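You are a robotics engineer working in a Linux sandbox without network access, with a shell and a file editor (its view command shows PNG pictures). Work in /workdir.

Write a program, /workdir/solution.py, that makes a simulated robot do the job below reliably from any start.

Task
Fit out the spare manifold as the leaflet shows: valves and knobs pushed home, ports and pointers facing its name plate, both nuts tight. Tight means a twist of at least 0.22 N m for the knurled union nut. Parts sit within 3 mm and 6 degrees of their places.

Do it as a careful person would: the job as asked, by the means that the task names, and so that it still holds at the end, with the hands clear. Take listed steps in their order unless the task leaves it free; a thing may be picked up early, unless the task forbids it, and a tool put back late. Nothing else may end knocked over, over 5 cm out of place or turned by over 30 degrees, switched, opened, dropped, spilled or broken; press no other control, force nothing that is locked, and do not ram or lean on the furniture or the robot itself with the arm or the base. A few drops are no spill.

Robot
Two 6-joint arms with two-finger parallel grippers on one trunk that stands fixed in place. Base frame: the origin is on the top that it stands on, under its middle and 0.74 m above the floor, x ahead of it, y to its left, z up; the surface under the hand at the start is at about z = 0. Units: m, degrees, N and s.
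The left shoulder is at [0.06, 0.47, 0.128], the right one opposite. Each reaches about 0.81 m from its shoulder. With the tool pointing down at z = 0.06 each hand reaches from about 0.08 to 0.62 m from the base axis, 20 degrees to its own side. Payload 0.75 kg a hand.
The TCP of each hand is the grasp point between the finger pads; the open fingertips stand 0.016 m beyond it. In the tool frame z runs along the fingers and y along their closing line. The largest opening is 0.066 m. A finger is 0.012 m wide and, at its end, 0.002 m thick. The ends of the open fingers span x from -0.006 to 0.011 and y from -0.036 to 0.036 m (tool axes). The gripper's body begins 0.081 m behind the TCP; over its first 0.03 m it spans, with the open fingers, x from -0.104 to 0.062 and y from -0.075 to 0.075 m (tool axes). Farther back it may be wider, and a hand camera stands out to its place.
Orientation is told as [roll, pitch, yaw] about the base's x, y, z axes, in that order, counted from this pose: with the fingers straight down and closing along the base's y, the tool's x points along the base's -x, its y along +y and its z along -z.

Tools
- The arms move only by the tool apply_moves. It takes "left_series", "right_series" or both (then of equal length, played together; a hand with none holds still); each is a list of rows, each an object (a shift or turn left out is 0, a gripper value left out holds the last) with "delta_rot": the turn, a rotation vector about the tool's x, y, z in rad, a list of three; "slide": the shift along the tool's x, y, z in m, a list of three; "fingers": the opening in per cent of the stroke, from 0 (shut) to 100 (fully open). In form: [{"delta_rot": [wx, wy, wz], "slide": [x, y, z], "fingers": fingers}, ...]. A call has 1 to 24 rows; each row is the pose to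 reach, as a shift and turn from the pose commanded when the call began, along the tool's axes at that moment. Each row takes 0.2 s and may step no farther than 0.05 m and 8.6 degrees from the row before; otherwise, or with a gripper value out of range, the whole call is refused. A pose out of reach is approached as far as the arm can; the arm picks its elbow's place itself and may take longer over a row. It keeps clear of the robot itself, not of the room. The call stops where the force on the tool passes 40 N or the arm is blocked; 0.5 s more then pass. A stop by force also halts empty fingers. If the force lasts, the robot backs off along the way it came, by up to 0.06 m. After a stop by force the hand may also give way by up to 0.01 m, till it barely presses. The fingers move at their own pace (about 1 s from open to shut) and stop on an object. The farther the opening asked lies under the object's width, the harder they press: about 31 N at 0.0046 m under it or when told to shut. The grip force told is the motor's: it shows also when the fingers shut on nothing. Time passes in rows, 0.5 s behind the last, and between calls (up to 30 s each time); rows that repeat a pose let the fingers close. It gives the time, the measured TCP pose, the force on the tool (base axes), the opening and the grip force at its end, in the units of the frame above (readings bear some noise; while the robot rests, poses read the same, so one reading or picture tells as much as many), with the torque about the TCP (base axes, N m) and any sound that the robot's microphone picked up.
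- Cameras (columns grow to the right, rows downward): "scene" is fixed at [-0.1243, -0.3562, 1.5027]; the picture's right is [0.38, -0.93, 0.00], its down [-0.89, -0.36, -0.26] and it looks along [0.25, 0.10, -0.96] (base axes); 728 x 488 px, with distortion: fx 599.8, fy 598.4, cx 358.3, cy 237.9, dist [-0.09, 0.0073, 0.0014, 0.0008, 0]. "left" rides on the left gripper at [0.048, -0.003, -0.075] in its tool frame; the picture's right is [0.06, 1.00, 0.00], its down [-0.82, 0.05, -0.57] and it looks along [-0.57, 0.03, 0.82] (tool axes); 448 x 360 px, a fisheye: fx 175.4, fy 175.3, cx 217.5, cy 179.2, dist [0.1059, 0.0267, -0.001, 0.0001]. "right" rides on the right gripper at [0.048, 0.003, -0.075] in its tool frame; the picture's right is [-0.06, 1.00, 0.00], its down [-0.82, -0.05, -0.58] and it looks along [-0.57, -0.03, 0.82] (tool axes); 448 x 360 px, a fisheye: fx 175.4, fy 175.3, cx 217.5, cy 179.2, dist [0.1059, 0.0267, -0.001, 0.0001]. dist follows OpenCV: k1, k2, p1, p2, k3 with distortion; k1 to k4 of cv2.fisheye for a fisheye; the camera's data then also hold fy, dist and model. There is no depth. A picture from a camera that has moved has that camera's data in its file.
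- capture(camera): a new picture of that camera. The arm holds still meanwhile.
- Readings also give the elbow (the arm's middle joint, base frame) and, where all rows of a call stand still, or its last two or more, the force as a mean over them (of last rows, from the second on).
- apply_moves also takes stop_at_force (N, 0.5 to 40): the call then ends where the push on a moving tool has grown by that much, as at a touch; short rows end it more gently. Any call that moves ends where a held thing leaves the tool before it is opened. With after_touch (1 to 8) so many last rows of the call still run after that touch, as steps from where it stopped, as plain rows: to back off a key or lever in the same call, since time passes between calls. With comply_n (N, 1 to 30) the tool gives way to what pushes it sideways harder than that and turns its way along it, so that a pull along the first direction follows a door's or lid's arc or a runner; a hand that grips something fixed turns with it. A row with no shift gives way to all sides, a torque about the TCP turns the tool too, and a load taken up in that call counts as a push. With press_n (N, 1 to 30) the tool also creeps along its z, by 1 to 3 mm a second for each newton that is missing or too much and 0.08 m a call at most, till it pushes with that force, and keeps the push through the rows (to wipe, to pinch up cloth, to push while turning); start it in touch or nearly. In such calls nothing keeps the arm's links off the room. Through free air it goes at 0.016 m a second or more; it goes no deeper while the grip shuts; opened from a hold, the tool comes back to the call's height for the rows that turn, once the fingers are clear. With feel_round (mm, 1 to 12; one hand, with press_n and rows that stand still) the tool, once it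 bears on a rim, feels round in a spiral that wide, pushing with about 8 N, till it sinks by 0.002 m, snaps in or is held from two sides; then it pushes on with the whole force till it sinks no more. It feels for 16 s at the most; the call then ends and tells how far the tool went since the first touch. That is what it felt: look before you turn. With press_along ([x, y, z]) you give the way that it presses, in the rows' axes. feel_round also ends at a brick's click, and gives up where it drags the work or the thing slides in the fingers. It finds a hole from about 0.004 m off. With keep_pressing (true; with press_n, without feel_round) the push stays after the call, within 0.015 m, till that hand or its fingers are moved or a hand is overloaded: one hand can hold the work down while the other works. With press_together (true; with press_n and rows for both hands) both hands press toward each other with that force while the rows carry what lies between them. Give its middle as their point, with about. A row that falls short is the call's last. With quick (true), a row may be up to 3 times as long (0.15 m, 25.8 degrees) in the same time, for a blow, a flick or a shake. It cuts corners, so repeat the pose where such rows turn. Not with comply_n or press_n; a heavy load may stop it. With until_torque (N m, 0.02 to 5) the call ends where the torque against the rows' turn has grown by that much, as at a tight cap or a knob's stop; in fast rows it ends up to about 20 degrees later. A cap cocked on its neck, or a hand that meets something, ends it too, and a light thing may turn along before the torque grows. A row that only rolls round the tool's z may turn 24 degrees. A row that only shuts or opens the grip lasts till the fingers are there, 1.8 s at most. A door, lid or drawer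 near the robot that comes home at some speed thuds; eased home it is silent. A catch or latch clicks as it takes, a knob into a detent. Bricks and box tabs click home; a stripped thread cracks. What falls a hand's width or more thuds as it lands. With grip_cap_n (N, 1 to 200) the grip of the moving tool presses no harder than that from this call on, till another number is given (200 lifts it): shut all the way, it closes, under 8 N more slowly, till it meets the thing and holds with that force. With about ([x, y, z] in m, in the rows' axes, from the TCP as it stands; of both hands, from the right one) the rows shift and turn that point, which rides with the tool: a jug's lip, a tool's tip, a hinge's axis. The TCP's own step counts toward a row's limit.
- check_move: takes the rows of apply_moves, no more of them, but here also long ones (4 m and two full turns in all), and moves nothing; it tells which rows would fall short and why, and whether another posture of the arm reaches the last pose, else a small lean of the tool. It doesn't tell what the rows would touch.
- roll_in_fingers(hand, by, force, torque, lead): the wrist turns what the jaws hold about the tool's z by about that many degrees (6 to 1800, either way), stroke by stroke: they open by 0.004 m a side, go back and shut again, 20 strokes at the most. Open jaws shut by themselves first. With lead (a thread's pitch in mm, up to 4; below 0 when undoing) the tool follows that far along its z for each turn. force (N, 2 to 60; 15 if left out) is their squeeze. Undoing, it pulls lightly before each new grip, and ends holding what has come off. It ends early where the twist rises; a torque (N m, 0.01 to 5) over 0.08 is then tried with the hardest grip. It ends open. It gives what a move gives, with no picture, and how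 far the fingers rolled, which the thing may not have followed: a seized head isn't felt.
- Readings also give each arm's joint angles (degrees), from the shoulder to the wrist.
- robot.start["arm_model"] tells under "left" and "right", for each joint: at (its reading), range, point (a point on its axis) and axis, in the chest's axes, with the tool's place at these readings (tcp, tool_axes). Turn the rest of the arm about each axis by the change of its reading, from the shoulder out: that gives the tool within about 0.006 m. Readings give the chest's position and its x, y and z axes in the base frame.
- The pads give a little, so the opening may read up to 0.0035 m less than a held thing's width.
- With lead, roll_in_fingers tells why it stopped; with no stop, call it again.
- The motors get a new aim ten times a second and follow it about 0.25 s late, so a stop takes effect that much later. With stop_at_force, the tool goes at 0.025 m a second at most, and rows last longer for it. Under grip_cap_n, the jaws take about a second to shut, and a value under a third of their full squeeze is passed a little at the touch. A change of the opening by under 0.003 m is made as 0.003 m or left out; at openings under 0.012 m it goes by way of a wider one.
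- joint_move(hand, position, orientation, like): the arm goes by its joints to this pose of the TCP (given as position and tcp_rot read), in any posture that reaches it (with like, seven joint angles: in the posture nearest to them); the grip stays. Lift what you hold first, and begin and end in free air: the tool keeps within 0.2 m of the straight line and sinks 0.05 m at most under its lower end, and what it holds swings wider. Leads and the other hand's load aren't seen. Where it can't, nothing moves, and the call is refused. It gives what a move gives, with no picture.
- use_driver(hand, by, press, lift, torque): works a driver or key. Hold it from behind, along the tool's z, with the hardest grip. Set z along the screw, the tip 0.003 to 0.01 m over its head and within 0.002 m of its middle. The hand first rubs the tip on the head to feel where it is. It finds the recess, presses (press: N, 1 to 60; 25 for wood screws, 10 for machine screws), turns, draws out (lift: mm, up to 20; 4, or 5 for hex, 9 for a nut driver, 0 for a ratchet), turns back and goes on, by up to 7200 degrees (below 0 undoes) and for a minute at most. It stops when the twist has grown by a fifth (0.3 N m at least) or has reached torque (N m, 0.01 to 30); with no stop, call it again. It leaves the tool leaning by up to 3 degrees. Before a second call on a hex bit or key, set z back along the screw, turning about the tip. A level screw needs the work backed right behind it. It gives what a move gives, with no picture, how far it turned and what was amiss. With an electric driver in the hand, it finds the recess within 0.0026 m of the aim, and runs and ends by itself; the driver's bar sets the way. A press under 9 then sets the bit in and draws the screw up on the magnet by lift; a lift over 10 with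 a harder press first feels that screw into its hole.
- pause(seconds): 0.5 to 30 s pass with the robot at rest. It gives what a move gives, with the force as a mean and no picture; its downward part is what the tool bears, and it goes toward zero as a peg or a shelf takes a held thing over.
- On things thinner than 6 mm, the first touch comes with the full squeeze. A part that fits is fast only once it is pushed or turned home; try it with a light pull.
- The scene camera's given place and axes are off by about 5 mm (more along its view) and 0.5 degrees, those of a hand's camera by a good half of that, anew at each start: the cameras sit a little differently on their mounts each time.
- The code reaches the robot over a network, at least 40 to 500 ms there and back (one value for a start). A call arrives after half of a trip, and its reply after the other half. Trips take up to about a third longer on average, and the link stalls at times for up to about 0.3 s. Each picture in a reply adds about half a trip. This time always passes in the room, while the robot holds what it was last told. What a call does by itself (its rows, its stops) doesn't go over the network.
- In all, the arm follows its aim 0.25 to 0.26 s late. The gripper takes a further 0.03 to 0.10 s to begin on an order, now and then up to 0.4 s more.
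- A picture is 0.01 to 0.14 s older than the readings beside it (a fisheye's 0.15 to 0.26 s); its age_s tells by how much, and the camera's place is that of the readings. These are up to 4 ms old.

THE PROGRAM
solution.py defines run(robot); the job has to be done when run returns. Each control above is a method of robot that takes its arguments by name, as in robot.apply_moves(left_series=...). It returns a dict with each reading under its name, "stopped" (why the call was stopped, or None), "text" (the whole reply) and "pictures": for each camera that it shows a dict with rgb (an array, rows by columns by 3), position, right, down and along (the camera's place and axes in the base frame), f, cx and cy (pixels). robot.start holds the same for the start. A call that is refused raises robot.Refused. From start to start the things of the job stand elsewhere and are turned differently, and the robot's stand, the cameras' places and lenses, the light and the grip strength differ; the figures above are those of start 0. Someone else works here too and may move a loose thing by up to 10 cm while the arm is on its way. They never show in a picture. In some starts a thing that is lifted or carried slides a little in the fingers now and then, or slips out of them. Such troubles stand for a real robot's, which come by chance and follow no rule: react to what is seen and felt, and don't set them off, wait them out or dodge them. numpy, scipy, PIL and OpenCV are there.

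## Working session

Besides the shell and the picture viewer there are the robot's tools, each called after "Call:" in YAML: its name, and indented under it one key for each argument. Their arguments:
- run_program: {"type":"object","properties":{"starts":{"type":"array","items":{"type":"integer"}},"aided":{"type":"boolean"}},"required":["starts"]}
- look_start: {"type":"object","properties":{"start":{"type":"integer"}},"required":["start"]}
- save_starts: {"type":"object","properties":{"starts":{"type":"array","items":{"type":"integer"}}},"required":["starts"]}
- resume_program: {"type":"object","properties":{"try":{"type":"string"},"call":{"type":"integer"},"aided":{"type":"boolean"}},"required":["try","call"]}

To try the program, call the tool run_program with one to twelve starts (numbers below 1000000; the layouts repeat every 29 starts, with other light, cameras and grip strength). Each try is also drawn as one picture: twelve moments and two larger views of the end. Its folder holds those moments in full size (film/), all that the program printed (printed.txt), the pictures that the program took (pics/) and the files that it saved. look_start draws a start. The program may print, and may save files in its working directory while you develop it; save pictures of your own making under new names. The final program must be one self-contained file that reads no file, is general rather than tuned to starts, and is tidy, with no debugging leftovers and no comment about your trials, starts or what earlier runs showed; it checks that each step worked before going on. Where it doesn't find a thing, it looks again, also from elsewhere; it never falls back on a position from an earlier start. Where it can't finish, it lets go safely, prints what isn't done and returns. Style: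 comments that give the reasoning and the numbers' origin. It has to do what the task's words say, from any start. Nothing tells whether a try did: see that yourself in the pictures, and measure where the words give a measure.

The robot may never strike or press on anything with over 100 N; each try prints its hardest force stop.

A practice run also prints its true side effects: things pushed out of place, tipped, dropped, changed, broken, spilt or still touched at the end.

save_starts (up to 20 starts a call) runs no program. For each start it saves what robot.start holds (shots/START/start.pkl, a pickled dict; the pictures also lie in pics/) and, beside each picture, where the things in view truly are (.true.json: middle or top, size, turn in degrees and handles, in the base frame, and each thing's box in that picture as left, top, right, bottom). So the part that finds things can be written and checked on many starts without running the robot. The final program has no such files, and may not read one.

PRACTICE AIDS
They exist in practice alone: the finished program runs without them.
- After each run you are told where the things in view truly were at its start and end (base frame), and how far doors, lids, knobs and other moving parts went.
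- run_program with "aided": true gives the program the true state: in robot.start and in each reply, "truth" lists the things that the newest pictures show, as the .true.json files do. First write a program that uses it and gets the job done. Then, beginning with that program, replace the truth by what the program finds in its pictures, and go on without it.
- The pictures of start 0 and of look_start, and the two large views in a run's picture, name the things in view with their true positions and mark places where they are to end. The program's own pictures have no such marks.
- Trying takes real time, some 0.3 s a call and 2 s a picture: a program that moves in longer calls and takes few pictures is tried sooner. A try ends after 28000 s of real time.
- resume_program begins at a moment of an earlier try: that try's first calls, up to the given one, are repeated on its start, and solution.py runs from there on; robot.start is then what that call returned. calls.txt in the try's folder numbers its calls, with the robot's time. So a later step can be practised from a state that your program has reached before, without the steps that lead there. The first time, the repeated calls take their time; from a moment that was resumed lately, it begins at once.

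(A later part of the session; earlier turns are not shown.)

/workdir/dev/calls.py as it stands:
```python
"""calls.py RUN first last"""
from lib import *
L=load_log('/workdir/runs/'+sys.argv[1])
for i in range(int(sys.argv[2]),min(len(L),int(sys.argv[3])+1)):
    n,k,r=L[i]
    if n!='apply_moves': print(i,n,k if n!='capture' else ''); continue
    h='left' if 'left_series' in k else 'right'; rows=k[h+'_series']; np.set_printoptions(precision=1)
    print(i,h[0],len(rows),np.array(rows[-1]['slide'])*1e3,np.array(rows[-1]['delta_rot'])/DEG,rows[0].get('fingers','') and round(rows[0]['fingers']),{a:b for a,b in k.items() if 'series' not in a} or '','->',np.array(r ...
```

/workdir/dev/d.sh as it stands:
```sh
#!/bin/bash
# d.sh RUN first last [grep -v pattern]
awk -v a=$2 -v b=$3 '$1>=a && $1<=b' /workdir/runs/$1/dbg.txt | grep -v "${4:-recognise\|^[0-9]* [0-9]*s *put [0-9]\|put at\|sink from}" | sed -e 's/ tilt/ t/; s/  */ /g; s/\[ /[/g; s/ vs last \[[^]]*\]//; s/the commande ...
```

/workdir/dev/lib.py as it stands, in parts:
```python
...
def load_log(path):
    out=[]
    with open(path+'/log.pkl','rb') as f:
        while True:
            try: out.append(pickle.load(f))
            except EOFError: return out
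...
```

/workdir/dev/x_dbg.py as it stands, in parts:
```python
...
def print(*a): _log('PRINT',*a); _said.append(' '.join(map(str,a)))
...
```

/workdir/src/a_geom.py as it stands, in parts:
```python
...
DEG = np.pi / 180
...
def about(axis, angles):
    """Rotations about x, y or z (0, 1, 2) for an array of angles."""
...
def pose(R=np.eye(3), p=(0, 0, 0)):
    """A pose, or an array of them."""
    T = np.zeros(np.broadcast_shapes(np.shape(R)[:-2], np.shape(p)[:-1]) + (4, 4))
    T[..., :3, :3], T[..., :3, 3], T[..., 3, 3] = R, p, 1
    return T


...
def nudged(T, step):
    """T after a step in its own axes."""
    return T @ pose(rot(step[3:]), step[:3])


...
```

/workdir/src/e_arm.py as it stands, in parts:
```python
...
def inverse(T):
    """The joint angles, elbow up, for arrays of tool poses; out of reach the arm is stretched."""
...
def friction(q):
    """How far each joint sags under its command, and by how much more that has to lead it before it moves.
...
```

Call:
run_program:
  starts: [29,35,37,38,44,48,51]
  aided: true

```text
start 29: the program ran to its end; ended at 1563 s after 885 calls; force stops 0; side effects: none; picture: runs/022_start29/film.png
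truly, at the start (base frame, m): centring ring middle [0.174, 0.233, 0.006], turned -80.0 degrees; hose nipple middle [0.201, -0.023, 0.01], turned -122.0 degrees; centring ring middle [0.275, 0.084, 0.007], turned 16.0 degrees; blanking plug middle [0.085, 0.104, 0.02], turned -26.0 degrees; manifold y valve middle [0.069, -0.17, 0.015], turned 123.0 degrees; cream stem knob middle [0.124, 0.162, 0.012], turned -118.0 degrees; manifold y valve middle [0.204, -0.577, 0.015], turned -45.0 degrees; cream stem knob middle [0.389, 0.33, 0.012], turned 123.0 degrees; manifold y valve middle [0.207, -0.201, 0.018], turned 165.0 degrees; cream stem knob middle [0.507, 0.038, 0.012], turned 167.0 degrees; manifold y valve middle [0.362, -0.586, 0.015], turned -92.0 degrees; cream stem knob middle [0.172, -0.099, 0.012], turned 115.0 degrees; knurled union nut middle [0.338, -0.183, 0.016], turned 8.0 degrees; knurled union nut middle [0.44, -0.037, 0.013], turned 34.0 degrees; fittings board middle [0.335, 0.17, 0.015], turned -90.0 degrees; new cartridge middle [0.275, 0.3, 0.028], turned -90.0 degrees
truly, at the end (base frame, m): hose nipple middle [0.281, 0.042, 0.114], turned 32.0 degrees; blanking plug middle [0.281, -0.282, 0.114], turned -142.0 degrees; manifold y valve middle [0.261, -0.024, 0.105], turned -91.0 degrees; cream stem knob middle [0.274, -0.088, 0.143], turned -89.0 degrees; manifold y valve middle [0.261, -0.216, 0.105], turned -90.0 degrees; cream stem knob middle [0.274, -0.024, 0.143], turned -90.0 degrees; manifold y valve middle [0.261, -0.088, 0.105], turned -90.0 degrees; cream stem knob middle [0.274, -0.216, 0.143], turned -90.0 degrees; manifold y valve middle [0.261, -0.152, 0.105], turned -90.0 degrees; cream stem knob middle [0.274,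 -0.152, 0.143], turned -90.0 degrees; knurled union nut middle [0.28, -0.282, 0.092], turned -68.0 degrees; knurled union nut middle [0.28, 0.042, 0.092], turned 50.0 degrees; black thumb nut middle [0.285, 0.494, 0.124], turned -90.0 degrees; black thumb nut middle [0.285, 0.406, 0.124], turned -90.0 degrees; red clamp bar middle [0.285, 0.45, 0.109], turned -90.0 degrees; clear trap hood middle [0.285, 0.45, 0.068], turned -90.0 degrees
3 troubles; The manifold is fitted out.; t 1562 cpu 136 s, 307 MB

start 35: the program ran to its end; ended at 1486 s after 950 calls; force stops 0; side effects: none; picture: runs/022_start35/film.png
truly, at the start (base frame, m): centring ring middle [0.347, 0.364, 0.006], turned -158.0 degrees; hose nipple middle [0.467, 0.038, 0.02], turned -85.0 degrees; centring ring middle [0.388, 0.033, 0.006], turned -145.0 degrees; blanking plug middle [0.209, 0.154, 0.01], turned -100.0 degrees; manifold y valve middle [0.329, -0.276, 0.018], turned 74.0 degrees; cream stem knob middle [0.447, 0.156, 0.012], turned 46.0 degrees; manifold y valve middle [0.175, -0.17, 0.015], turned -39.0 degrees; cream stem knob middle [0.173, 0.3, 0.012], turned -41.0 degrees; manifold y valve middle [0.141, -0.037, 0.015], turned 83.0 degrees; cream stem knob middle [0.376, -0.091, 0.012], turned -174.0 degrees; manifold y valve middle [0.11, -0.34, 0.015], turned -145.0 degrees; cream stem knob middle [0.215, 0.046, 0.012], turned 1.0 degrees; knurled union nut middle [0.06, 0.156, 0.013], turned -127.0 degrees; knurled union nut middle [0.265, 0.326, 0.019], turned -3.0 degrees; fittings board middle [0.335, 0.27, 0.015], turned -90.0 degrees; new cartridge middle [0.275, 0.4, 0.028], turned -90.0 degrees
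truly, at the end (base frame, m): hose nipple middle [0.28, 0.142, 0.114], turned -55.0 degrees; blanking plug middle [0.279, -0.182, 0.114], turned 15.0 degrees; manifold y valve middle [0.261, -0.052, 0.105], turned -89.0 degrees; cream stem knob middle [0.273, -0.051, 0.143], turned -90.0 degrees; manifold y valve middle [0.261, 0.013, 0.105], turned -91.0 degrees; cream stem knob middle [0.274, 0.077, 0.143], turned -90.0 degrees; manifold y valve middle [0.261, 0.076, 0.105], turned -90.0 degrees; cream stem knob middle [0.274, 0.013, 0.143], turned -91.0 degrees; manifold y valve middle [0.261, -0.116, 0.105], turned -90.0 degrees; cream stem knob middle [0.273, -0.116, 0.143], turned -93.0 degrees; knurled union nut middle [0.28, -0.182, 0.092], turned -43.0 degrees; knurled union nut middle [0.28, 0.142, 0.092], turned 16.0 degrees; black thumb nut middle [0.285, 0.506, 0.124], turned -90.0 degrees; red clamp bar middle [0.285, 0.55, 0.109], turned -90.0 degrees; black thumb nut middle [0.285, 0.594, 0.124], turned -90.0 degrees; clear trap hood middle [0.285, 0.55, 0.068], turned -90.0 degrees
4 troubles; The manifold is fitted out.; t 1486 cpu 132 s, 357 MB

start 37: the program ran to its end; ended at 1430 s after 854 calls; force stops 0; side effects: none; picture: runs/022_start37/film.png
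truly, at the start (base frame, m): centring ring middle [0.189, 0.142, 0.006], turned 134.0 degrees; hose nipple middle [0.072, 0.13, 0.02], turned 103.0 degrees; centring ring middle [0.183, -0.028, 0.006], turned 154.0 degrees; blanking plug middle [0.359, 0.039, 0.01], turned 59.0 degrees; manifold y valve middle [0.19, -0.286, 0.019], turned 146.0 degrees; cream stem knob middle [0.549, 0.271, 0.012], turned -176.0 degrees; manifold y valve middle [0.124, -0.16, 0.015], turned -19.0 degrees; cream stem knob middle [0.439, 0.411, 0.012], turned 142.0 degrees; manifold y valve middle [0.436, 0.004, 0.015], turned 8.0 degrees; cream stem knob middle [0.12, 0.239, 0.012], turned 142.0 degrees; manifold y valve middle [0.446, -0.136, 0.015], turned 86.0 degrees; cream stem knob middle [0.432, 0.286, 0.028], turned -105.0 degrees; knurled union nut middle [0.473, 0.132, 0.013], turned 35.0 degrees; knurled union nut middle [0.392, 0.143, 0.013], turned 27.0 degrees; leaflet middle [0.619, -0.02, 0.133], turned -90.0 degrees; fittings board middle [0.344, 0.253, 0.015], turned -90.0 degrees
truly, at the end (base frame, m): hose nipple middle [0.28, 0.141, 0.114], turned -47.0 degrees; blanking plug middle [0.28, -0.182, 0.114], turned 122.0 degrees; manifold y valve middle [0.261, -0.052, 0.105], turned -90.0 degrees; cream stem knob middle [0.274, 0.012, 0.143], turned -90.0 degrees; manifold y valve middle [0.261, -0.116, 0.105], turned -89.0 degrees; cream stem knob middle [0.274, -0.052, 0.143], turned -92.0 degrees; manifold y valve middle [0.261, 0.076, 0.105], turned -89.0 degrees; cream stem knob middle [0.274, 0.076, 0.143], turned -91.0 degrees; manifold y valve middle [0.261, 0.012, 0.105], turned -90.0 degrees; cream stem knob middle [0.274, -0.116, 0.143],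 turned -87.0 degrees; knurled union nut middle [0.28, -0.182, 0.092], turned -98.0 degrees; knurled union nut middle [0.28, 0.142, 0.092], turned 177.0 degrees; black thumb nut middle [0.285, 0.506, 0.124], turned -90.0 degrees; red clamp bar middle [0.285, 0.55, 0.109], turned -90.0 degrees; black thumb nut middle [0.285, 0.594, 0.124], turned -90.0 degrees; clear trap hood middle [0.285, 0.55, 0.068], turned -90.0 degrees
4 troubles; The manifold is fitted out.; t 1430 cpu 106 s, 295 MB

start 38: the program ran to its end; ended at 573 s after 302 calls; force stops 0; side effects: none; picture: runs/022_start38/film.png
truly, at the start (base frame, m): centring ring middle [0.437, 0.365, 0.006], turned -17.0 degrees; hose nipple middle [0.196, 0.243, 0.023], turned 82.0 degrees; centring ring middle [0.423, 0.023, 0.006], turned -76.0 degrees; blanking plug middle [0.198, 0.01, 0.02], turned 110.0 degrees; manifold y valve middle [0.106, -0.061, 0.015], turned 118.0 degrees; cream stem knob middle [0.075, 0.214, 0.012], turned -55.0 degrees; manifold y valve middle [0.108, -0.255, 0.015], turned -113.0 degrees; cream stem knob middle [0.488, 0.288, 0.02], turned 41.0 degrees; manifold y valve middle [0.416, -0.09, 0.015], turned 154.0 degrees; cream stem knob middle [0.108, 0.32, 0.012], turned -5.0 degrees; manifold y valve middle [0.32, -0.458, 0.019], turned -114.0 degrees; cream stem knob middle [0.08, 0.065, 0.013], turned 68.0 degrees; knurled union nut middle [0.443, 0.155, 0.013], turned 89.0 degrees; knurled union nut middle [0.336, 0.001, 0.016], turned -62.0 degrees; fittings board middle [0.335, 0.27, 0.015], turned -90.0 degrees; new cartridge middle [0.275, 0.4, 0.028], turned -90.0 degrees
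truly, at the end (base frame, m): centring ring middle [0.28, 0.142, 0.092], turned -91.0 degrees; hose nipple middle [0.196, 0.243, 0.023], turned 82.0 degrees; centring ring middle [0.28, -0.182, 0.092], turned -74.0 degrees; blanking plug middle [0.198, 0.01, 0.02], turned 110.0 degrees; manifold y valve middle [0.106, -0.061, 0.015], turned 118.0 degrees; cream stem knob middle [0.075, 0.214, 0.012], turned -55.0 degrees; manifold y valve middle [0.108, -0.255, 0.015], turned -113.0 degrees; cream stem knob middle [0.488, 0.288, 0.02], turned 41.0 degrees; manifold y valve middle [0.416, -0.09, 0.015], turned 154.0 degrees; cream stem knob middle [0.108, 0.32, 0.012], turned -5.0 degrees; manifold y valve middle [0.32, -0.458, 0.019], turned -114.0 degrees; cream stem knob middle [0.08, 0.065, 0.013], turned 68.0 degrees; knurled union nut middle [0.443, 0.155, 0.013], turned 89.0 degrees; knurled union nut middle [0.336, 0.001, 0.016], turned -62.0 degrees; fittings board middle [0.335, 0.27, 0.015], turned -90.0 degrees; new cartridge middle [0.275, 0.4, 0.028], turned -90.0 degrees
lf.robot, name)(**arguments)
                    ~~~~~~~~~~~~~~~~~~~~~~~~~^^^^^^^^^^^^^
  File "solution.py", line 2204, in f
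    if len(_said)>=_D.troubles or _D.t>_D.until: raise SystemError('capped')
                                                 ^^^^^^^^^^^^^^^^^^^^^^^^^^^
SystemError: capped

11 troubles; hose nipple: the fingers met something; t 573 cpu 96 s, 297 MB

start 44: the program ran to its end; ended at 1617 s after 921 calls; force stops 0; side effects: none; picture: runs/022_start44/film.png
truly, at the start (base frame, m): centring ring middle [0.165, -0.094, 0.006], turned 167.0 degrees; hose nipple middle [0.496, 0.25, 0.01], turned -95.0 degrees; centring ring middle [0.379, 0.009, 0.006], turned 165.0 degrees; blanking plug middle [0.105, 0.234, 0.02], turned -88.0 degrees; manifold y valve middle [0.359, -0.088, 0.016], turned -3.0 degrees; cream stem knob middle [0.16, 0.086, 0.012], turned -52.0 degrees; manifold y valve middle [0.426, -0.143, 0.015], turned 138.0 degrees; cream stem knob middle [0.552, 0.229, 0.012], turned 99.0 degrees; manifold y valve middle [0.043, -0.329, 0.015], turned -100.0 degrees; cream stem knob middle [0.584, 0.292, 0.012], turned 87.0 degrees; manifold y valve middle [0.415, -0.463, 0.015], turned 32.0 degrees; cream stem knob middle [0.23, 0.092, 0.018], turned 115.0 degrees; knurled union nut middle [0.453, 0.172, 0.013], turned -92.0 degrees; knurled union nut middle [0.258, 0.202, 0.017], turned -53.0 degrees; fittings board middle [0.335, 0.27, 0.015], turned -90.0 degrees; new cartridge middle [0.275, 0.4, 0.028], turned -90.0 degrees
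truly, at the end (base frame, m): hose nipple middle [0.28, 0.142, 0.114], turned -162.0 degrees; blanking plug middle [0.28, -0.182, 0.114], turned 166.0 degrees; manifold y valve middle [0.261, -0.052, 0.105], turned -90.0 degrees; cream stem knob middle [0.274, 0.076, 0.143], turned -90.0 degrees; manifold y valve middle [0.261, 0.012, 0.105], turned -88.0 degrees; cream stem knob middle [0.274, -0.052, 0.143], turned -90.0 degrees; manifold y valve middle [0.261, -0.116, 0.105], turned -90.0 degrees; cream stem knob middle [0.274, 0.012, 0.143], turned -90.0 degrees; manifold y valve middle [0.261, 0.076, 0.105], turned -89.0 degrees; cream stem knob middle [0.274, -0.116, 0.143], turned -88.0 degrees; knurled union nut middle [0.28, 0.142, 0.092], turned -105.0 degrees; knurled union nut middle [0.28, -0.182, 0.092], turned -71.0 degrees; black thumb nut middle [0.285, 0.506, 0.124], turned -90.0 degrees; red clamp bar middle [0.285, 0.55, 0.109], turned -90.0 degrees; black thumb nut middle [0.285, 0.594, 0.124], turned -90.0 degrees; clear trap hood middle [0.285, 0.55, 0.068], turned -90.0 degrees
2 troubles; The manifold is fitted out.; t 1617 cpu 122 s, 321 MB

start 48: the program ran to its end; ended at 1605 s after 905 calls; force stops 0; side effects: none; picture: runs/022_start48/film.png
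truly, at the start (base frame, m): centring ring middle [0.024, 0.121, 0.006], turned -171.0 degrees; hose nipple middle [0.366, -0.055, 0.02], turned -180.0 degrees; centring ring middle [0.27, 0.209, 0.012], turned -69.0 degrees; blanking plug middle [0.465, 0.044, 0.02], turned -172.0 degrees; manifold y valve middle [0.361, -0.579, 0.015], turned -114.0 degrees; cream stem knob middle [0.204, 0.198, 0.018], turned 166.0 degrees; manifold y valve middle [0.214, -0.333, 0.018], turned 174.0 degrees; cream stem knob middle [0.399, -0.14, 0.012], turned -95.0 degrees; manifold y valve middle [0.099, -0.253, 0.015], turned 45.0 degrees; cream stem knob middle [0.1, 0.018, 0.012], turned -110.0 degrees; manifold y valve middle [0.383, -0.413, 0.021], turned 95.0 degrees; cream stem knob middle [0.462, -0.092, 0.012], turned -174.0 degrees; knurled union nut middle [0.446, 0.337, 0.013], turned -98.0 degrees; knurled union nut middle [0.405, 0.024, 0.013], turned -31.0 degrees; fittings board middle [0.321, 0.173, 0.015], turned -89.0 degrees; new cartridge middle [0.275, 0.3, 0.028], turned -90.0 degrees
truly, at the end (base frame, m): hose nipple middle [0.28, 0.043, 0.114], turned -180.0 degrees; blanking plug middle [0.279, -0.283, 0.114], turned 177.0 degrees; manifold y valve middle [0.261, -0.152, 0.105], turned -89.0 degrees; cream stem knob middle [0.274, -0.025, 0.143], turned -90.0 degrees; manifold y valve middle [0.261, -0.088, 0.105], turned -91.0 degrees; cream stem knob middle [0.274, -0.089, 0.143], turned -89.0 degrees; manifold y valve middle [0.261, -0.024, 0.105], turned -90.0 degrees; cream stem knob middle [0.274, -0.216, 0.143], turned -90.0 degrees; manifold y valve middle [0.261, -0.216, 0.105], turned -89.0 degrees; cream stem knob middle [0.274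, -0.152, 0.143], turned -90.0 degrees; knurled union nut middle [0.28, 0.042, 0.092], turned 172.0 degrees; knurled union nut middle [0.28, -0.282, 0.092], turned -101.0 degrees; black thumb nut middle [0.285, 0.494, 0.124], turned -90.0 degrees; black thumb nut middle [0.285, 0.406, 0.124], turned -90.0 degrees; red clamp bar middle [0.285, 0.45, 0.109], turned -90.0 degrees; clear trap hood middle [0.285, 0.45, 0.068], turned -90.0 degrees
5 troubles; The manifold is fitted out.; t 1604 cpu 101 s, 281 MB

start 51: the program ran to its end; ended at 1673 s after 1118 calls; force stops 0; side effects: none; picture: runs/022_start51/film.png
truly, at the start (base frame, m): centring ring middle [0.076, 0.243, 0.006], turned 81.0 degrees; hose nipple middle [0.378, 0.064, 0.02], turned 16.0 degrees; centring ring middle [0.333, -0.004, 0.007], turned -84.0 degrees; blanking plug middle [0.187, -0.06, 0.02], turned 86.0 degrees; manifold y valve middle [0.319, -0.2, 0.045], turned -159.0 degrees; cream stem knob middle [0.154, 0.131, 0.012], turned -147.0 degrees; manifold y valve middle [0.334, -0.568, 0.015], turned -12.0 degrees; cream stem knob middle [0.289, 0.104, 0.012], turned 1.0 degrees; manifold y valve middle [0.397, -0.362, 0.021], turned 167.0 degrees; cream stem knob middle [0.349, 0.329, 0.012], turned 62.0 degrees; manifold y valve middle [0.192, -0.193, 0.015], turned -98.0 degrees; cream stem knob middle [0.36, -0.079, 0.012], turned 151.0 degrees; knurled union nut middle [0.149, 0.055, 0.013], turned 31.0 degrees; knurled union nut middle [0.469, -0.022, 0.013], turned -31.0 degrees; fittings board middle [0.335, 0.17, 0.015], turned -90.0 degrees; new cartridge middle [0.275, 0.3, 0.028], turned -90.0 degrees
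truly, at the end (base frame, m): hose nipple middle [0.28, 0.042, 0.114], turned -74.0 degrees; blanking plug middle [0.281, -0.282, 0.114], turned 99.0 degrees; manifold y valve middle [0.261, -0.024, 0.105], turned -90.0 degrees; cream stem knob middle [0.274, -0.152, 0.143], turned -92.0 degrees; manifold y valve middle [0.261, -0.153, 0.105], turned -87.0 degrees; cream stem knob middle [0.274, -0.216, 0.143], turned -90.0 degrees; manifold y valve middle [0.261, -0.216, 0.105], turned -89.0 degrees; cream stem knob middle [0.274, -0.024, 0.143], turned -92.0 degrees; manifold y valve middle [0.261, -0.088, 0.105], turned -90.0 degrees; cream stem knob middle [0.274, -0.088, 0.143], turned -91.0 degrees; knurled union nut middle [0.28, 0.042, 0.092], turned 17.0 degrees; knurled union nut middle [0.28, -0.282, 0.092], turned 106.0 degrees; black thumb nut middle [0.285, 0.494, 0.124], turned -90.0 degrees; black thumb nut middle [0.285, 0.406, 0.124], turned -90.0 degrees; red clamp bar middle [0.285, 0.45, 0.109], turned -90.0 degrees; clear trap hood middle [0.285, 0.45, 0.068], turned -90.0 degrees
5 troubles; The manifold is fitted out.; t 1673 cpu 125 s, 301 MB
```

```bash
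cd /workdir; for k in 29 35 37 38 44 48 51; do echo "--- $k"; grep "PRINT\|STOPPED\|LOSE\|HEARD" runs/022_start$k/dbg.txt | grep -v "HEARD.*snap" | cut -c1-150; done
```

```text
--- 29
287 568s  STOPPED stopped in row 16 (left hand): the torque grew by the amount asked; the commanded pose is now the measured one
371 750s  STOPPED stopped in row 12 (right hand): the torque grew by the amount asked; the commanded pose is now the measured one
567 1061s PRINT valve 4: the valve 4 does not sit right
633 1162s PRINT knob 1: the knob 1 does not sit right
708 1288s PRINT knob 2: the knob 2 does not sit right
885 1562s PRINT The manifold is fitted out.
--- 35
218 416s  STOPPED stopped in row 14 (left hand): the torque grew by the amount asked; the commanded pose is now the measured one
356 641s  STOPPED stopped in row 12 (right hand): the torque grew by the amount asked; the commanded pose is now the measured one
417 729s PRINT valve 1: the valve 1 does not sit right
511 856s PRINT valve 2: the valve 2 does not sit right
579 955s PRINT valve 3: the valve 3 does not sit right
765 1221s PRINT knob 2: the knob 2 does not sit right
950 1486s PRINT The manifold is fitted out.
--- 37
227 437s  STOPPED stopped in row 13 (left hand): the torque grew by the amount asked; the commanded pose is now the measured one
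313 615s  STOPPED stopped in row 13 (right hand): the torque grew by the amount asked; the commanded pose is now the measured one
358 679s PRINT valve 1: the valve 1 does not sit right
593 1039s PRINT knob 1: the knob 1 does not sit right
723 1242s PRINT knob 3: the knob 3 does not sit right
767 1310s  LOSE knob[160.7 431.9  12.8] tilt83 hd148 s1.36(e0.62) err[  8.7 125.9 -15.2] tt0 ty-105
773 1320s PRINT knob 4: a knob was not where it had been seen
854 1430s PRINT The manifold is fitted out.
--- 38
86 184s PRINT right centring ring: the fingers did not close on the ring as planned
91 194s  LOSE ring[143.3  42.3   6.8] tilt1 hd0 s1.18(e0.72) err[-74.7  53.3   0.8] tt0 ty-74
98 209s PRINT right centring ring: a ring was not where it had been seen
125 248s  LOSE nipple[-38.8 502.8  10.7] tilt78 hd142 s1.08(e0.56) err[ 45.2 239.8 -12.3] tt16 ty82
153 319s PRINT hose nipple: a nipple was not where it had been seen
214 426s PRINT hose nipple: the fingers met something
226 448s PRINT hose nipple: the fingers met something
236 463s PRINT hose nipple: the fingers met something
246 480s PRINT hose nipple: the fingers met something
257 500s PRINT hose nipple: the fingers met something
269 519s PRINT hose nipple: the fingers met something
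280 538s PRINT hose nipple: the fingers met something
291 556s PRINT hose nipple: the fingers met something
302 573s PRINT hose nipple: the fingers met something
--- 44
251 469s  STOPPED stopped in row 12 (left hand): the torque grew by the amount asked; the commanded pose is now the measured one
348 675s  STOPPED stopped in row 6 (right hand): the torque grew by the amount asked; the commanded pose is now the measured one
395 749s PRINT valve 1: the valve 1 does not sit right
485 898s PRINT valve 2: the valve 2 does not sit right
921 1617s PRINT The manifold is fitted out.
--- 48
85 171s  LOSE ring[183.5 166.1   6. ] tilt0 hd0 s1.76(e0.83) err[183.5   4.1 -86. ] tt0 ty174
92 184s PRINT right centring ring: a ring was not where it had been seen
163 292s  LOSE nut[124.7 143.9  11. ] tilt0 hd0 s1.28(e0.68) err[ 37.7 -44.1  -2. ] tt0 ty-28
171 309s PRINT hose nipple: a nut was not where it had been seen
289 552s  STOPPED stopped in row 13 (left hand): the torque grew by the amount asked; the commanded pose is now the measured one
372 734s  STOPPED stopped in row 12 (right hand): the torque grew by the amount asked; the commanded pose is now the measured one
419 806s PRINT valve 1: the valve 1 does not sit right
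630 1154s PRINT knob 1: the knob sits in the fingers so that it cannot be set down there
669 1220s PRINT knob 1: the knob 1 does not sit right
905 1604s PRINT The manifold is fitted out.
--- 51
84 155s  LOSE ring[-93.1  60.4   5.8] tilt1 hd0 s1.44(e0.82) err[ -93.1 -101.6  -86.2] tt0 ty-113
91 168s PRINT right centring ring: a ring was not where it had been seen
296 522s  STOPPED stopped in row 13 (left hand): the torque grew by the amount asked; the commanded pose is now the measured one
327 568s PRINT right union nut: the fingers met something
402 720s  STOPPED stopped in row 12 (right hand): the torque grew by the amount asked; the commanded pose is now the measured one
645 1072s PRINT knob 1: the knob 1 does not sit right
684 1135s PRINT knob 1: the knob 1 does not sit right
890 1394s PRINT knob 3: the knob did not go down into its place
1118 1673s PRINT The manifold is fitted out.
```

```bash
cd /workdir; W=190 dev/d.sh 022_start38 0 200 "^xx" | grep -v "^[0-9]* put [0-9]\|sink from" | grep -i "nipple\|closed in\|search" | head -40
```

```text
54 search done; missing [] cpu 28
54 nipple[-38.8 502.8 10.7] t78 hd142 s1.08(e0.56) err[45.2 239.8 -12.3] tt16 ty82
61 closed in [0.7 0.1 0.7 -0. -0. 0.2] q [-15.3 18.3 107.8 0.2 53.5 -15.2]
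83 closed in [-0.2 -0.5 -0.1 0.1 -0.2 0.1] q [53.2 49. 54. 1.2 60.7 -7.1]
98 search done; missing [] cpu 42
104 closed in [0.4 -1.1 -0.7 0.1 0.1 -0. ] q [45. 49.9 52.6 -0.1 59.9 0.1]
119 == bring hose nipple
123 recognise nipple[-43.4 501.7 8.6] t86 hd168 s0.47(e0.31) err[40.6 238.7 -14.4] tt16 ty82
125 recognise nipple[-36.7 493.1 31.6] t78 hd151 s0.57(e0.33) err[47.3 230.1 8.6] tt16 ty82
125 LOSE nipple[-38.8 502.8 10.7] t78 hd142 s1.08(e0.56) err[45.2 239.8 -12.3] tt16 ty82
136 recognise nipple[-47.7 636.8 10.3] t100 hd-104 s0.67(e0.32) err[36.3 373.8 -12.7] tt16 ty82
136 recognise nipple[-36.2 639.7 27. ] t4 hd30 s0.61(e0.29) err[47.8 376.7 4. ] tt16 ty82
136 recognise nipple[-41. 497.8 18.4] t71 hd40 s0.55(e0.29) err[43. 234.8 -4.6] tt16 ty82
136 recognise nipple[-54.2 590.5 11.7] t112 hd-93 s0.50(e0.26) err[29.8 327.5 -11.3] tt16 ty82
136 recognise nipple[-58.4 369. 10.2] t99 hd-57 s0.74(e0.34) err[25.6 106. -12.8] tt16 ty82
136 recognise nipple[44.1 330.6 19.8] t48 hd154 s0.92(e0.46) err[128.1 67.6 -3.2] tt16 ty82
136 recognise nipple[-50.7 602.3 10.5] t101 hd90 s0.55(e0.27) err[33.3 339.3 -12.5] tt16 ty82
136 recognise nipple[-43.1 624.2 15.7] t65 hd-111 s0.59(e0.32) err[40.9 361.2 -7.3] tt16 ty82
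136 recognise nipple[-58.5 369. 10.3] t99 hd-91 s0.73(e0.33) err[25.5 106. -12.7] tt16 ty82
136 recognise nipple[-51.5 600.5 11. ] t102 hd84 s0.47(e0.23) err[32.5 337.5 -12. ] tt16 ty82
140 recognise nipple[54.3 314.8 28.7] t21 hd138 s0.73(e0.40) err[138.3 51.8 5.7] tt16 ty82
144 recognise nipple[-54.2 373.1 10. ] t99 hd-31 s0.57(e0.26) err[29.8 110.1 -13. ] tt16 ty82
148 recognise nipple[-49.2 372.6 9.8] t102 hd-173 s0.49(e0.23) err[34.8 109.6 -13.2] tt16 ty82
153 recognise nipple[-40.2 636.7 17.1] t100 hd79 s0.64(e0.33) err[43.8 373.7 -5.9] tt16 ty82
153 search done; missing ['nipple'] cpu 69
153 PRINT hose nipple: a nipple was not where it had been seen
153 == search again
198 recognise nipple[-84.8 263.6 21.3] t15 hd0 s1.09(e0.54) err[-0.8 0.6 -1.7] tt16 ty82
198 search done; missing [] cpu 71
198 == bring hose nipple
```

```bash
cd /workdir; W=200 dev/d.sh 022_start38 199 260 "^xx" | cut -c1-190; cd dev; export OMP_NUM_THREADS=1; python calls.py 022_start38 204 214 | cut -c1-170; cat v.py; python v.py 022_start38 199 240 6
```

```text
202 recognise nipple[-84.4 263.1 22.6] t15 hd0 s1.18(e0.60) err[-0.4 0.1 -0.4] tt16 ty82
202 take left nipple[-84.4 263.1 22.6] t15 hd0 s1.09(e0.54) err[-0.4 0.1 -0.4] tt16 ty82 band [0. 0. 25.] lean 15 cost 0.1 toolz [-0. -0. -1.]
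208 last look nipple[-84.3 263.2 22.1] t16 hd0 s1.05(e0.54) err[-0.3 0.2 -0.9] tt16 ty82
214 PRINT hose nipple: the fingers met something
214 == bring hose nipple
216 recognise nipple[-83.6 263.6 24.2] t17 hd5 s0.91(e0.47) err[0.4 0.6 1.2] tt16 ty82
218 recognise nipple[-84. 263.4 22.7] t16 hd4 s1.06(e0.54) err[-0. 0.4 -0.3] tt16 ty82
218 take left nipple[-84. 263.4 22.7] t16 hd4 s1.09(e0.54) err[-0. 0.4 -0.3] tt16 ty82 band [0. 0. 25.] lean 0 cost 0.1 toolz [0.3 0. -1. ]
220 last look nipple[-83.4 263.1 21.7] t16 hd4 s1.57(e0.77) err[0.6 0.1 -1.3] tt16 ty82
226 PRINT hose nipple: the fingers met something
226 == bring hose nipple
228 recognise nipple[-82.1 262.8 19.9] t16 hd4 s1.43(e0.75) err[1.9 -0.2 -3.1] tt16 ty82
228 take left nipple[-82.1 262.8 19.9] t16 hd4 s1.09(e0.54) err[1.9 -0.2 -3.1] tt16 ty82 band [0. 0. 25.] lean 0 cost 0.1 toolz [0.3 -0. -1. ]
230 last look nipple[-83.5 263.8 21.2] t16 hd4 s1.45(e0.73) err[0.5 0.8 -1.8] tt16 ty82
236 PRINT hose nipple: the fingers met something
236 == bring hose nipple
238 recognise nipple[-82.5 263.9 18.6] t16 hd4 s1.45(e0.75) err[1.5 0.9 -4.4] tt16 ty82
238 take left nipple[-82.5 263.9 18.6] t16 hd4 s1.09(e0.54) err[1.5 0.9 -4.4] tt16 ty82 band [0. 0. 25.] lean 0 cost 0.1 toolz [0.3 -0. -1. ]
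240 last look nipple[-83.8 262.4 21.5] t16 hd4 s1.38(e0.69) err[0.2 -0.6 -1.5] tt16 ty82
246 PRINT hose nipple: the fingers met something
246 == bring hose nipple
248 recognise nipple[-82.7 261.3 18.8] t16 hd4 s1.43(e0.73) err[1.3 -1.7 -4.2] tt16 ty82
248 take left nipple[-82.7 261.3 18.8] t16 hd4 s1.09(e0.54) err[1.3 -1.7 -4.2] tt16 ty82 band [0. 0. 25.] lean 0 cost 0.3 toolz [0.3 -0. -1. ]
251 last look nipple[-84. 262.8 20.3] t16 hd4 s1.07(e0.54) err[0. -0.2 -2.7] tt16 ty82
257 PRINT hose nipple: the fingers met something
257 == bring hose nipple
259 recognise nipple[-84.1 263.6 21.7] t15 hd9 s0.95(e0.50) err[-0.1 0.6 -1.3] tt16 ty82
204 r 4 [ 67.6 -80.5 -20.1] [ 3.5  6.  -6.3]   -> [ 299.7 -474.5  296.3] F [7.7 0.4 3.7] Tz 0.03 w 0.0659   
205 l 21 [  72.  -198.7  123. ] [  4.    1.5 156.3] 45  -> [210.5 266.6 205.3] F [ 0.6 -0.7  6.1] Tz 0.03 w 0.0292   
206 l 3 [-31.3   4.8  19.6] [ 0.3 -0.2 22.2] 45  -> [181.4 251.4 186.2] F [ 1.5 -1.7  5.4] Tz -0.01 w 0.0292   
207 l 4 [11.2  5.2 80.2] [ 0.3  0.5 -0.7] 45  -> [187.6 242.4 106.7] F [ 1.9 -0.9  6.3] Tz 0.01 w 0.0292   
208 capture 
209 l 2 [ 0.2  0.4 23.3] [ 0.2  0.7 -0.5]   -> [187.5 241.8  83.2] F [ 2.1 -1.2  5.9] Tz -0.03 w 0.0292   
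210 l 1 [ 0.5 -0.4  0.9] [-0.1 -0.2 -0.1]   -> [187.2 242.3  81.3] F [ 0.8 -1.7  6.1] Tz 0.05 w 0.0292   
211 l 6 [ 1.3 -0.7 31.3] [ 0.1  0.1 -0.3]   -> [187.7 243.4  50.6] F [ 0.6 -0.5  5.4] Tz -0.02 w 0.0292   
212 l 2 [0.6 0.1 0.9] [ 0.   0.1 -0.4]   -> [187.7 243.9  49.1] F [-1.7  0.1  4.5] Tz -0.09 w 0.0292   
213 l 2 [0.3 0.5 0.9] [-0.  -0.   0.3]   -> [187.5 244.6  47.4] F [-3.   2.9  2.4] Tz 0.02 w 0.0292   
214 l 3 [ -2.1   5.8 -68.6] [-2.   0.8  0.5]   -> [187.4 240.5 106.5] F [ 0.9 -0.1 -8.5] Tz -0.05 w 0.0292   
"""v.py RUN first last [cols] [pattern]: tiles the overlays of those calls"""
import sys,glob,os,cv2,numpy as np
run,a,b=sys.argv[1],int(sys.argv[2]),int(sys.argv[3]); cols=int(sys.argv[4]) if len(sys.argv)>4 else 6; pat=sys.argv[5] if len(sys.argv)>5 else ''
fs=[f for f in sorted(glob.glob('/workdir/runs/%s/v/*%s*.png'%(run,pat))) if a<=int(os.path.basename(f)[:4])<=b][:36]
ims=[cv2.putText(cv2.imread(f),os.path.basename(f)[:-4],(3,14),0,.5,(0,0,255),1,cv2.LINE_AA) for f in fs]
while len(ims)%cols: ims.append(np.zeros_like(ims[0]))
cv2.imwrite('/tmp/a.png',np.vstack([np.hstack(ims[i:i+cols]) for i in range(0,len(ims),cols)]))
```

View /tmp/a.png

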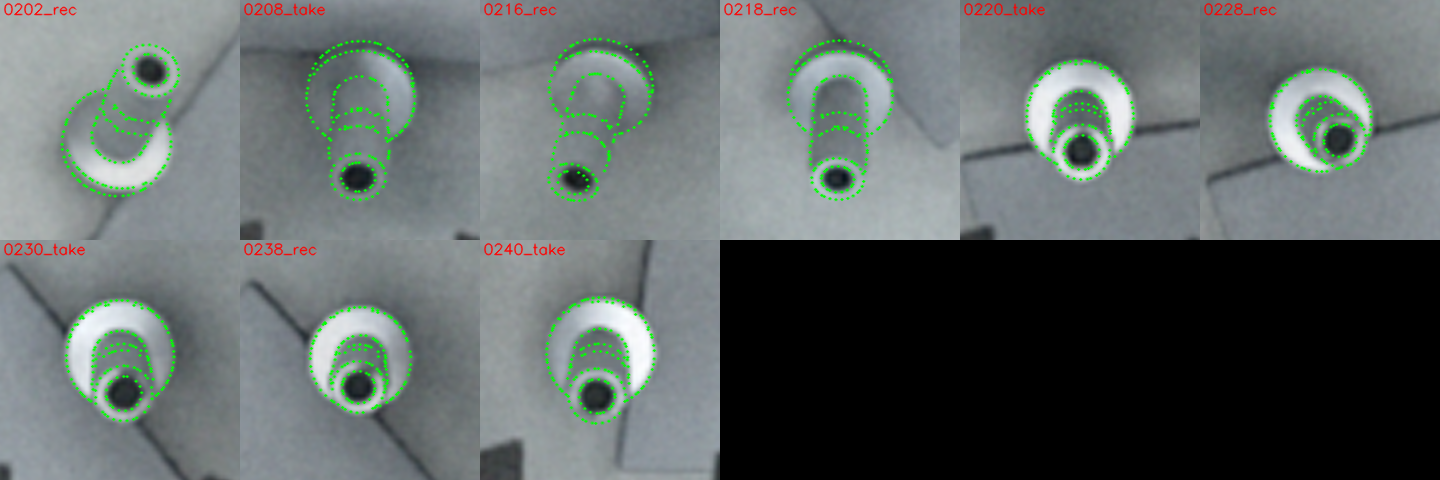

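```bash
cd /workdir/dev; export OMP_NUM_THREADS=1; cat > t25.py <<'E'
"""lag residual (read - command - sag) per joint along a run"""
from lib import *
def lags(run):
    L=load_log('/workdir/runs/'+run); aim={}; out=[]
    for i,(n,k,r) in enumerate(L):
        if n=='joint_move':
            h=k['hand']; a,b,c=np.array(k['orientation'])*DEG; sh=np.array([.06,.47 if h=='left' else -.47,.1281]); aim[h]=pose(about(2,c)@about(1,b)@about(0,a)@about(1,np.pi),k['position']-sh)
        elif n=='apply_moves':
            h='left' if 'left_series' in k else 'right'; row=k[h+'_series'][-1]; sh=np.array([.06,.47 if h=='left' else -.47,.1281])
            prev=aim[h]; aim[h]=nudged(aim[h],np.r_[row['slide'],row['delta_rot']])
            a,b,c=np.array(r[h+'_tcp_rot'])*DEG; T=pose(about(2,c)@about(1,b)@about(0,a)@about(1,np.pi),r[h+'_position']-sh); q=inverse(T)
            if r['stopped'] or 'press_n' in k: continue
            sag,slack=friction(q); out.append((i,h,q,q-inverse(aim[h]),sag,slack,inverse(aim[h])-inverse(prev),(T-aim[h])[:3,3],r[h+'_width']))
    return out
if __name__=='__main__':
  for i,h,q,lag,sag,slack,step,d,w in lags(sys.argv[1]):
    if int(sys.argv[2])<=i<=int(sys.argv[3]) and i%int(sys.argv[4])==0: print(i,h[0],(q/DEG).round(),'lag-sag',((lag-sag)/DEG).round(2),'slack',(slack/DEG).round(2)[1:3],'step',(step/DEG).round(1)[:3])
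E
python t25.py 022_start38 205 226 1; python t25.py 022_start38 0 200 12
```

```text
205 l [-51. -20. 114.  -3.  86. 108.] lag-sag [ 0.05 -0.63 -3.46  0.17  3.37 -0.58] slack [0.73 0.47] step [-52.1   2.9  20. ]
206 l [-59. -20. 118.  -3.  82. 124.] lag-sag [ 0.17 -0.86 -3.05 -0.02  3.34 -0.31] slack [0.73 0.47] step [-7.4  0.2  3.3]
207 l [-59. -13. 128.  -3.  66. 124.] lag-sag [-0.24 -1.82 -2.59  0.    3.76 -0.14] slack [0.77 0.47] step [0.1 7.6 9.4]
209 l [-60. -11. 131.  -2.  60. 123.] lag-sag [-0.03 -2.06 -2.4  -0.14  3.91  0.18] slack [0.78 0.47] step [-0.8  2.5  2.6]
210 l [-60. -11. 131.  -2.  60. 123.] lag-sag [-0.43 -2.18 -2.07  0.28  3.5  -0.37] slack [0.78 0.47] step [0.3 0.1 0.1]
211 l [-59.  -7. 134.  -2.  53. 123.] lag-sag [-0.27 -2.8  -1.67  0.23  3.8   0.05] slack [0.79 0.47] step [0.  4.3 2.8]
212 l [-59.  -7. 134.  -2.  53. 123.] lag-sag [-0.25 -2.75 -1.59  0.15  3.88  0.2 ] slack [0.79 0.47] step [ 0.   0.2 -0. ]
213 l [-59.  -6. 134.  -2.  53. 123.] lag-sag [-0.19 -2.56 -1.59  0.13  4.2   0.03] slack [0.8  0.47] step [ 0.   0.2 -0. ]
214 l [-60. -13. 128.  -2.  65. 123.] lag-sag [-0.18 -0.12 -1.79  0.3   3.22 -0.21] slack [0.77 0.47] step [-0.4 -9.  -6.3]
215 l [-60.   2. 111.  -3.  86. 138.] lag-sag [ 0.15 -1.58 -1.59  0.15  2.83 -0.24] slack [0.89 0.47] step [ -1.   15.8 -17.3]
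217 l [-49. -26. 138. -17.  56.  96.] lag-sag [-0.2  -0.44 -2.7   0.86  3.79 -0.74] slack [0.67 0.47] step [ 12.  -28.8  28.4]
219 l [-73. -16. 133.  15.  61. -67.] lag-sag [ 0.34 -2.19 -1.44 -1.04  3.18  1.84] slack [0.74 0.47] step [-24.4  11.5  -6.3]
221 l [-72. -14. 136.  17.  55. -68.] lag-sag [-0.29 -2.6  -2.4  -1.28  4.39  2.08] slack [0.75 0.47] step [1.6 2.6 3.9]
222 l [-71. -14. 136.  17.  55. -68.] lag-sag [-0.2  -2.26 -2.22 -1.19  3.93  1.8 ] slack [0.75 0.47] step [0.  0.2 0. ]
223 l [-70.  -9. 139.  19.  47. -70.] lag-sag [-0.43 -2.96 -1.67 -1.45  3.65  1.71] slack [0.77 0.47] step [2.  5.1 2.2]
224 l [-69.  -9. 139.  19.  47. -70.] lag-sag [-0.25 -2.86 -1.65 -1.53  3.59  2.03] slack [0.77 0.47] step [0.1 0.2 0. ]
225 l [-69.  -9. 139.  19.  47. -70.] lag-sag [-0.17 -3.11 -1.52 -1.5   3.65  1.73] slack [0.77 0.47] step [0.  0.2 0. ]
226 l [-73. -17. 134.  16.  60. -68.] lag-sag [-0.1  -0.57 -1.49 -0.48  3.13  1.04] slack [0.73 0.47] step [ -3.9 -10.3  -5.3]
12 l [-39.   6.  91. -30.  85.  67.] lag-sag [-0.33  0.78 -0.5   0.44  0.05 -0.76] slack [0.97 0.47] step [35.4 -4.  25.4]
36 r [ 35.   2.  96.  25.  86. -70.] lag-sag [ 0.17  0.87 -0.18 -0.45  0.08  0.13] slack [0.92 0.47] step [-40.3  -1.3  22.6]
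60 l [-14.  15. 105.  -2.  60. -12.] lag-sag [ 0.11 -1.19 -0.34  0.17  0.13  0.03] slack [1.01 0.47] step [-0.1  2.4  2.3]
72 l [-55.  10. 100.  -2.  69.  23.] lag-sag [ 0.29 -0.89 -0.51  0.08  0.06  0.3 ] slack [0.99 0.47] step [0. 0. 0.]
84 r [ 54.  49.  54.  -1.  60. -10.] lag-sag [-0.11 -1.25  0.45  0.28 -0.04 -0.37] slack [1.29 0.47] step [0. 0. 0.]
96 l [  0. -21.  97.  -3. 104.   3.] lag-sag [-0.5   0.8  -0.76 -0.41 -0.04  0.07] slack [0.71 0.47] step [ 28.6 -63.   44.9]
108 r [ 55.  -5. 117.  -5.  52.   8.] lag-sag [-0.18  0.92 -0.77  0.03  0.83 -0.01] slack [0.87 0.47] step [  9. -51.  71.]
120 r [  1. -21.  98.  -2. 103.  -2.] lag-sag [ 0.19  1.12 -0.96  0.27  0.15  0.15] slack [0.72 0.47] step [-23.5 -48.7  10.2]
132 l [ 69. -25. 132. -29.  97. -90.] lag-sag [ 0.13  0.59  0.58  0.47 -0.23  0.18] slack [0.64 0.47] step [-0.2 -4.7 -6.7]
156 l [-76.   8.  92. -20.  85. -70.] lag-sag [ 0.38 -1.22 -2.47  0.09  3.2  -1.01] slack [0.98 0.47] step [-36.3   4.   -1. ]
168 l [-62. -36. 135. -21.  81. -86.] lag-sag [ 0.33  0.22 -3.01  0.41  3.08 -0.49] slack [0.59 0.47] step [-29.4 -20.7  16.2]
```

```bash
cd /workdir/dev; export OMP_NUM_THREADS=1; python t25.py 022_start38 132 156 1; python - <<'E'
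from lib import *
L=load_log('/workdir/runs/022_start38')
for i in range(132,157):
    r=L[i][2]; t=r.get('text','')
    x=[l for l in t.split('\n') if not l.startswith(('left_','right_','chest','truth','t:','taken'))]
    if x or r.get('stopped'): print(i,x,r.get('stopped'), [k for k in r if not k.startswith(('left_','right_','chest'))])
E
```

```text
132 l [ 69. -25. 132. -29.  97. -90.] lag-sag [ 0.13  0.59  0.58  0.47 -0.23  0.18] slack [0.64 0.47] step [-0.2 -4.7 -6.7]
133 l [-26. -16. 136.   7.  99. -40.] lag-sag [ 0.18 -0.36 -0.52 -0.15 -0.2  -0.42] slack [0.68 0.47] step [-95.4  10.1   4.4]
134 l [-80. -11. 138.  28.  99. -11.] lag-sag [ 0.37 -0.66 -0.32 -0.41 -0.24 -0.44] slack [0.71 0.47] step [-54.5   5.1   1.9]
135 l [-80.  -8. 140.  28.  95. -13.] lag-sag [ 0.17 -3.73 -1.53  0.22  3.73  2.7 ] slack [0.72 0.47] step [0.  6.3 3.5]
137 l [-30.  -4. 112.  -2.  72.  18.] lag-sag [-0.14 -1.05 -1.89  0.25  3.05 -0.16] slack [0.87 0.47] step [ 50.9   1.1 -27.6]
139 l [-42.  28.  80.   8. 107.  66.] lag-sag [ 0.01 -1.82 -0.96 -0.13  2.02  0.04] slack [1.1  0.47] step [-12.   32.2 -33.4]
141 l [-35.  -5. 119.  -4.  85.  44.] lag-sag [-0.44 -0.24 -2.3   0.31  3.37 -0.25] slack [0.82 0.47] step [  7.5 -34.3  40.8]
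143 l [-38. -46. 148.   0.  61.  -5.] lag-sag [ 0.37 -0.17 -3.08 -0.36  3.5   0.93] slack [0.53 0.47] step [ -3.7 -40.1  29.3]
145 l [-35. -24. 133.  -3.  72.  13.] lag-sag [ 0.05 -1.4  -1.8   0.16  3.2  -0.13] slack [0.68 0.47] step [  3.1  22.6 -15.8]
147 l [-31.  12. 106.  -3.  98. -43.] lag-sag [-0.21 -2.07 -1.03  0.19  2.55  0.15] slack [0.95 0.47] step [  4.   36.4 -27.9]
149 l [ 43. -27. 119.  -2.  88. -89.] lag-sag [-1.18  0.37 -3.43  0.22  3.38 -0.25] slack [0.66 0.47] step [ 75.  -41.3  15.7]
150 l [ 44. -22. 131.  -2.  71. -88.] lag-sag [-0.67 -2.09 -2.41  0.48  3.44 -0.53] slack [0.69 0.47] step [ 0.   7.5 11.1]
152 l [ 88. -15. 138. -34.  78. -91.] lag-sag [-0.46 -2.98 -2.28  1.16  2.98 -2.09] slack [0.71 0.47] step [44.   8.4  6.2]
154 l [  87.   -9.   99.  -34.  106. -109.] lag-sag [-0.52 -1.24 -1.74  0.11  1.61 -1.67] slack [0.81 0.47] step [ -0.5   3.4 -39.1]
155 l [-40.   5.  93. -23.  90. -80.] lag-sag [ 0.21 -0.93 -2.42  0.12  3.08 -1.65] slack [0.95 0.47] step [-127.6   13.4   -5.6]
156 l [-76.   8.  92. -20.  85. -70.] lag-sag [ 0.38 -1.22 -2.47  0.09  3.2  -1.01] slack [0.98 0.47] step [-36.3   4.   -1. ]
132 ["left joints allow a turn about the tool's z of: [260.0, -80.0]"] None ['stopped', 'text', 't', "left joints allow a turn about the tool's z of", 'truth', 'pictures']
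133 ["left joints allow a turn about the tool's z of: [210.0, -130.0]"] None ['stopped', 'text', 't', "left joints allow a turn about the tool's z of", 'truth', 'pictures']
134 ["left joints allow a turn about the tool's z of: [180.0, -160.0]"] None ['stopped', 'text', 't', "left joints allow a turn about the tool's z of", 'truth', 'pictures']
135 ["left hand out of reach, approached as far as the arm can: row 1 (row 1: the arm would meet the robot's body; short by 0.015 m and 0.0 degrees)", "left joints allow a turn about the tool's z of: [180.0, -160.0]"] None ['stopped', 'text', 't', 'left hand out of reach, approached as far as the arm can', "left joints allow a turn about the tool's z of", 'truth', 'pictures']
137 ["left joints allow a turn about the tool's z of: [150.0, -190.0]"] None ['stopped', 'text', 't', "left joints allow a turn about the tool's z of", 'truth', 'pictures']
139 ["left joints allow a turn about the tool's z of: [100.0, -240.0]"] None ['stopped', 'text', 't', "left joints allow a turn about the tool's z of", 'truth', 'pictures']
141 ["left joints allow a turn about the tool's z of: [130.0, -210.0]"] None ['stopped', 'text', 't', "left joints allow a turn about the tool's z of", 'truth', 'pictures']
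143 ["left joints allow a turn about the tool's z of: [180.0, -170.0]"] None ['stopped', 'text', 't', "left joints allow a turn about the tool's z of", 'truth', 'pictures']
145 ["left joints allow a turn about the tool's z of: [160.0, -180.0]"] None ['stopped', 'text', 't', "left joints allow a turn about the tool's z of", 'truth', 'pictures']
147 ["left joints allow a turn about the tool's z of: [210.0, -130.0]"] None ['stopped', 'text', 't', "left joints allow a turn about the tool's z of", 'truth', 'pictures']
149 ["left joints allow a turn about the tool's z of: [260.0, -80.0]"] None ['stopped', 'text', 't', "left joints allow a turn about the tool's z of", 'truth', 'pictures']
150 ["left joints allow a turn about the tool's z of: [260.0, -80.0]"] None ['stopped', 'text', 't', "left joints allow a turn about the tool's z of", 'truth', 'pictures']
152 ["left joints allow a turn about the tool's z of: [260.0, -80.0]"] None ['stopped', 'text', 't', "left joints allow a turn about the tool's z of", 'truth', 'pictures']
154 ["left joints allow a turn about the tool's z of: [280.0, -60.0]"] None ['stopped', 'text', 't', "left joints allow a turn about the tool's z of", 'truth', 'pictures']
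155 ["left joints allow a turn about the tool's z of: [250.0, -90.0]"] None ['stopped', 'text', 't', "left joints allow a turn about the tool's z of", 'truth', 'pictures']
156 ["left joints allow a turn about the tool's z of: [240.0, -100.0]"] None ['stopped', 'text', 't', "left joints allow a turn about the tool's z of", 'truth', 'pictures']
```

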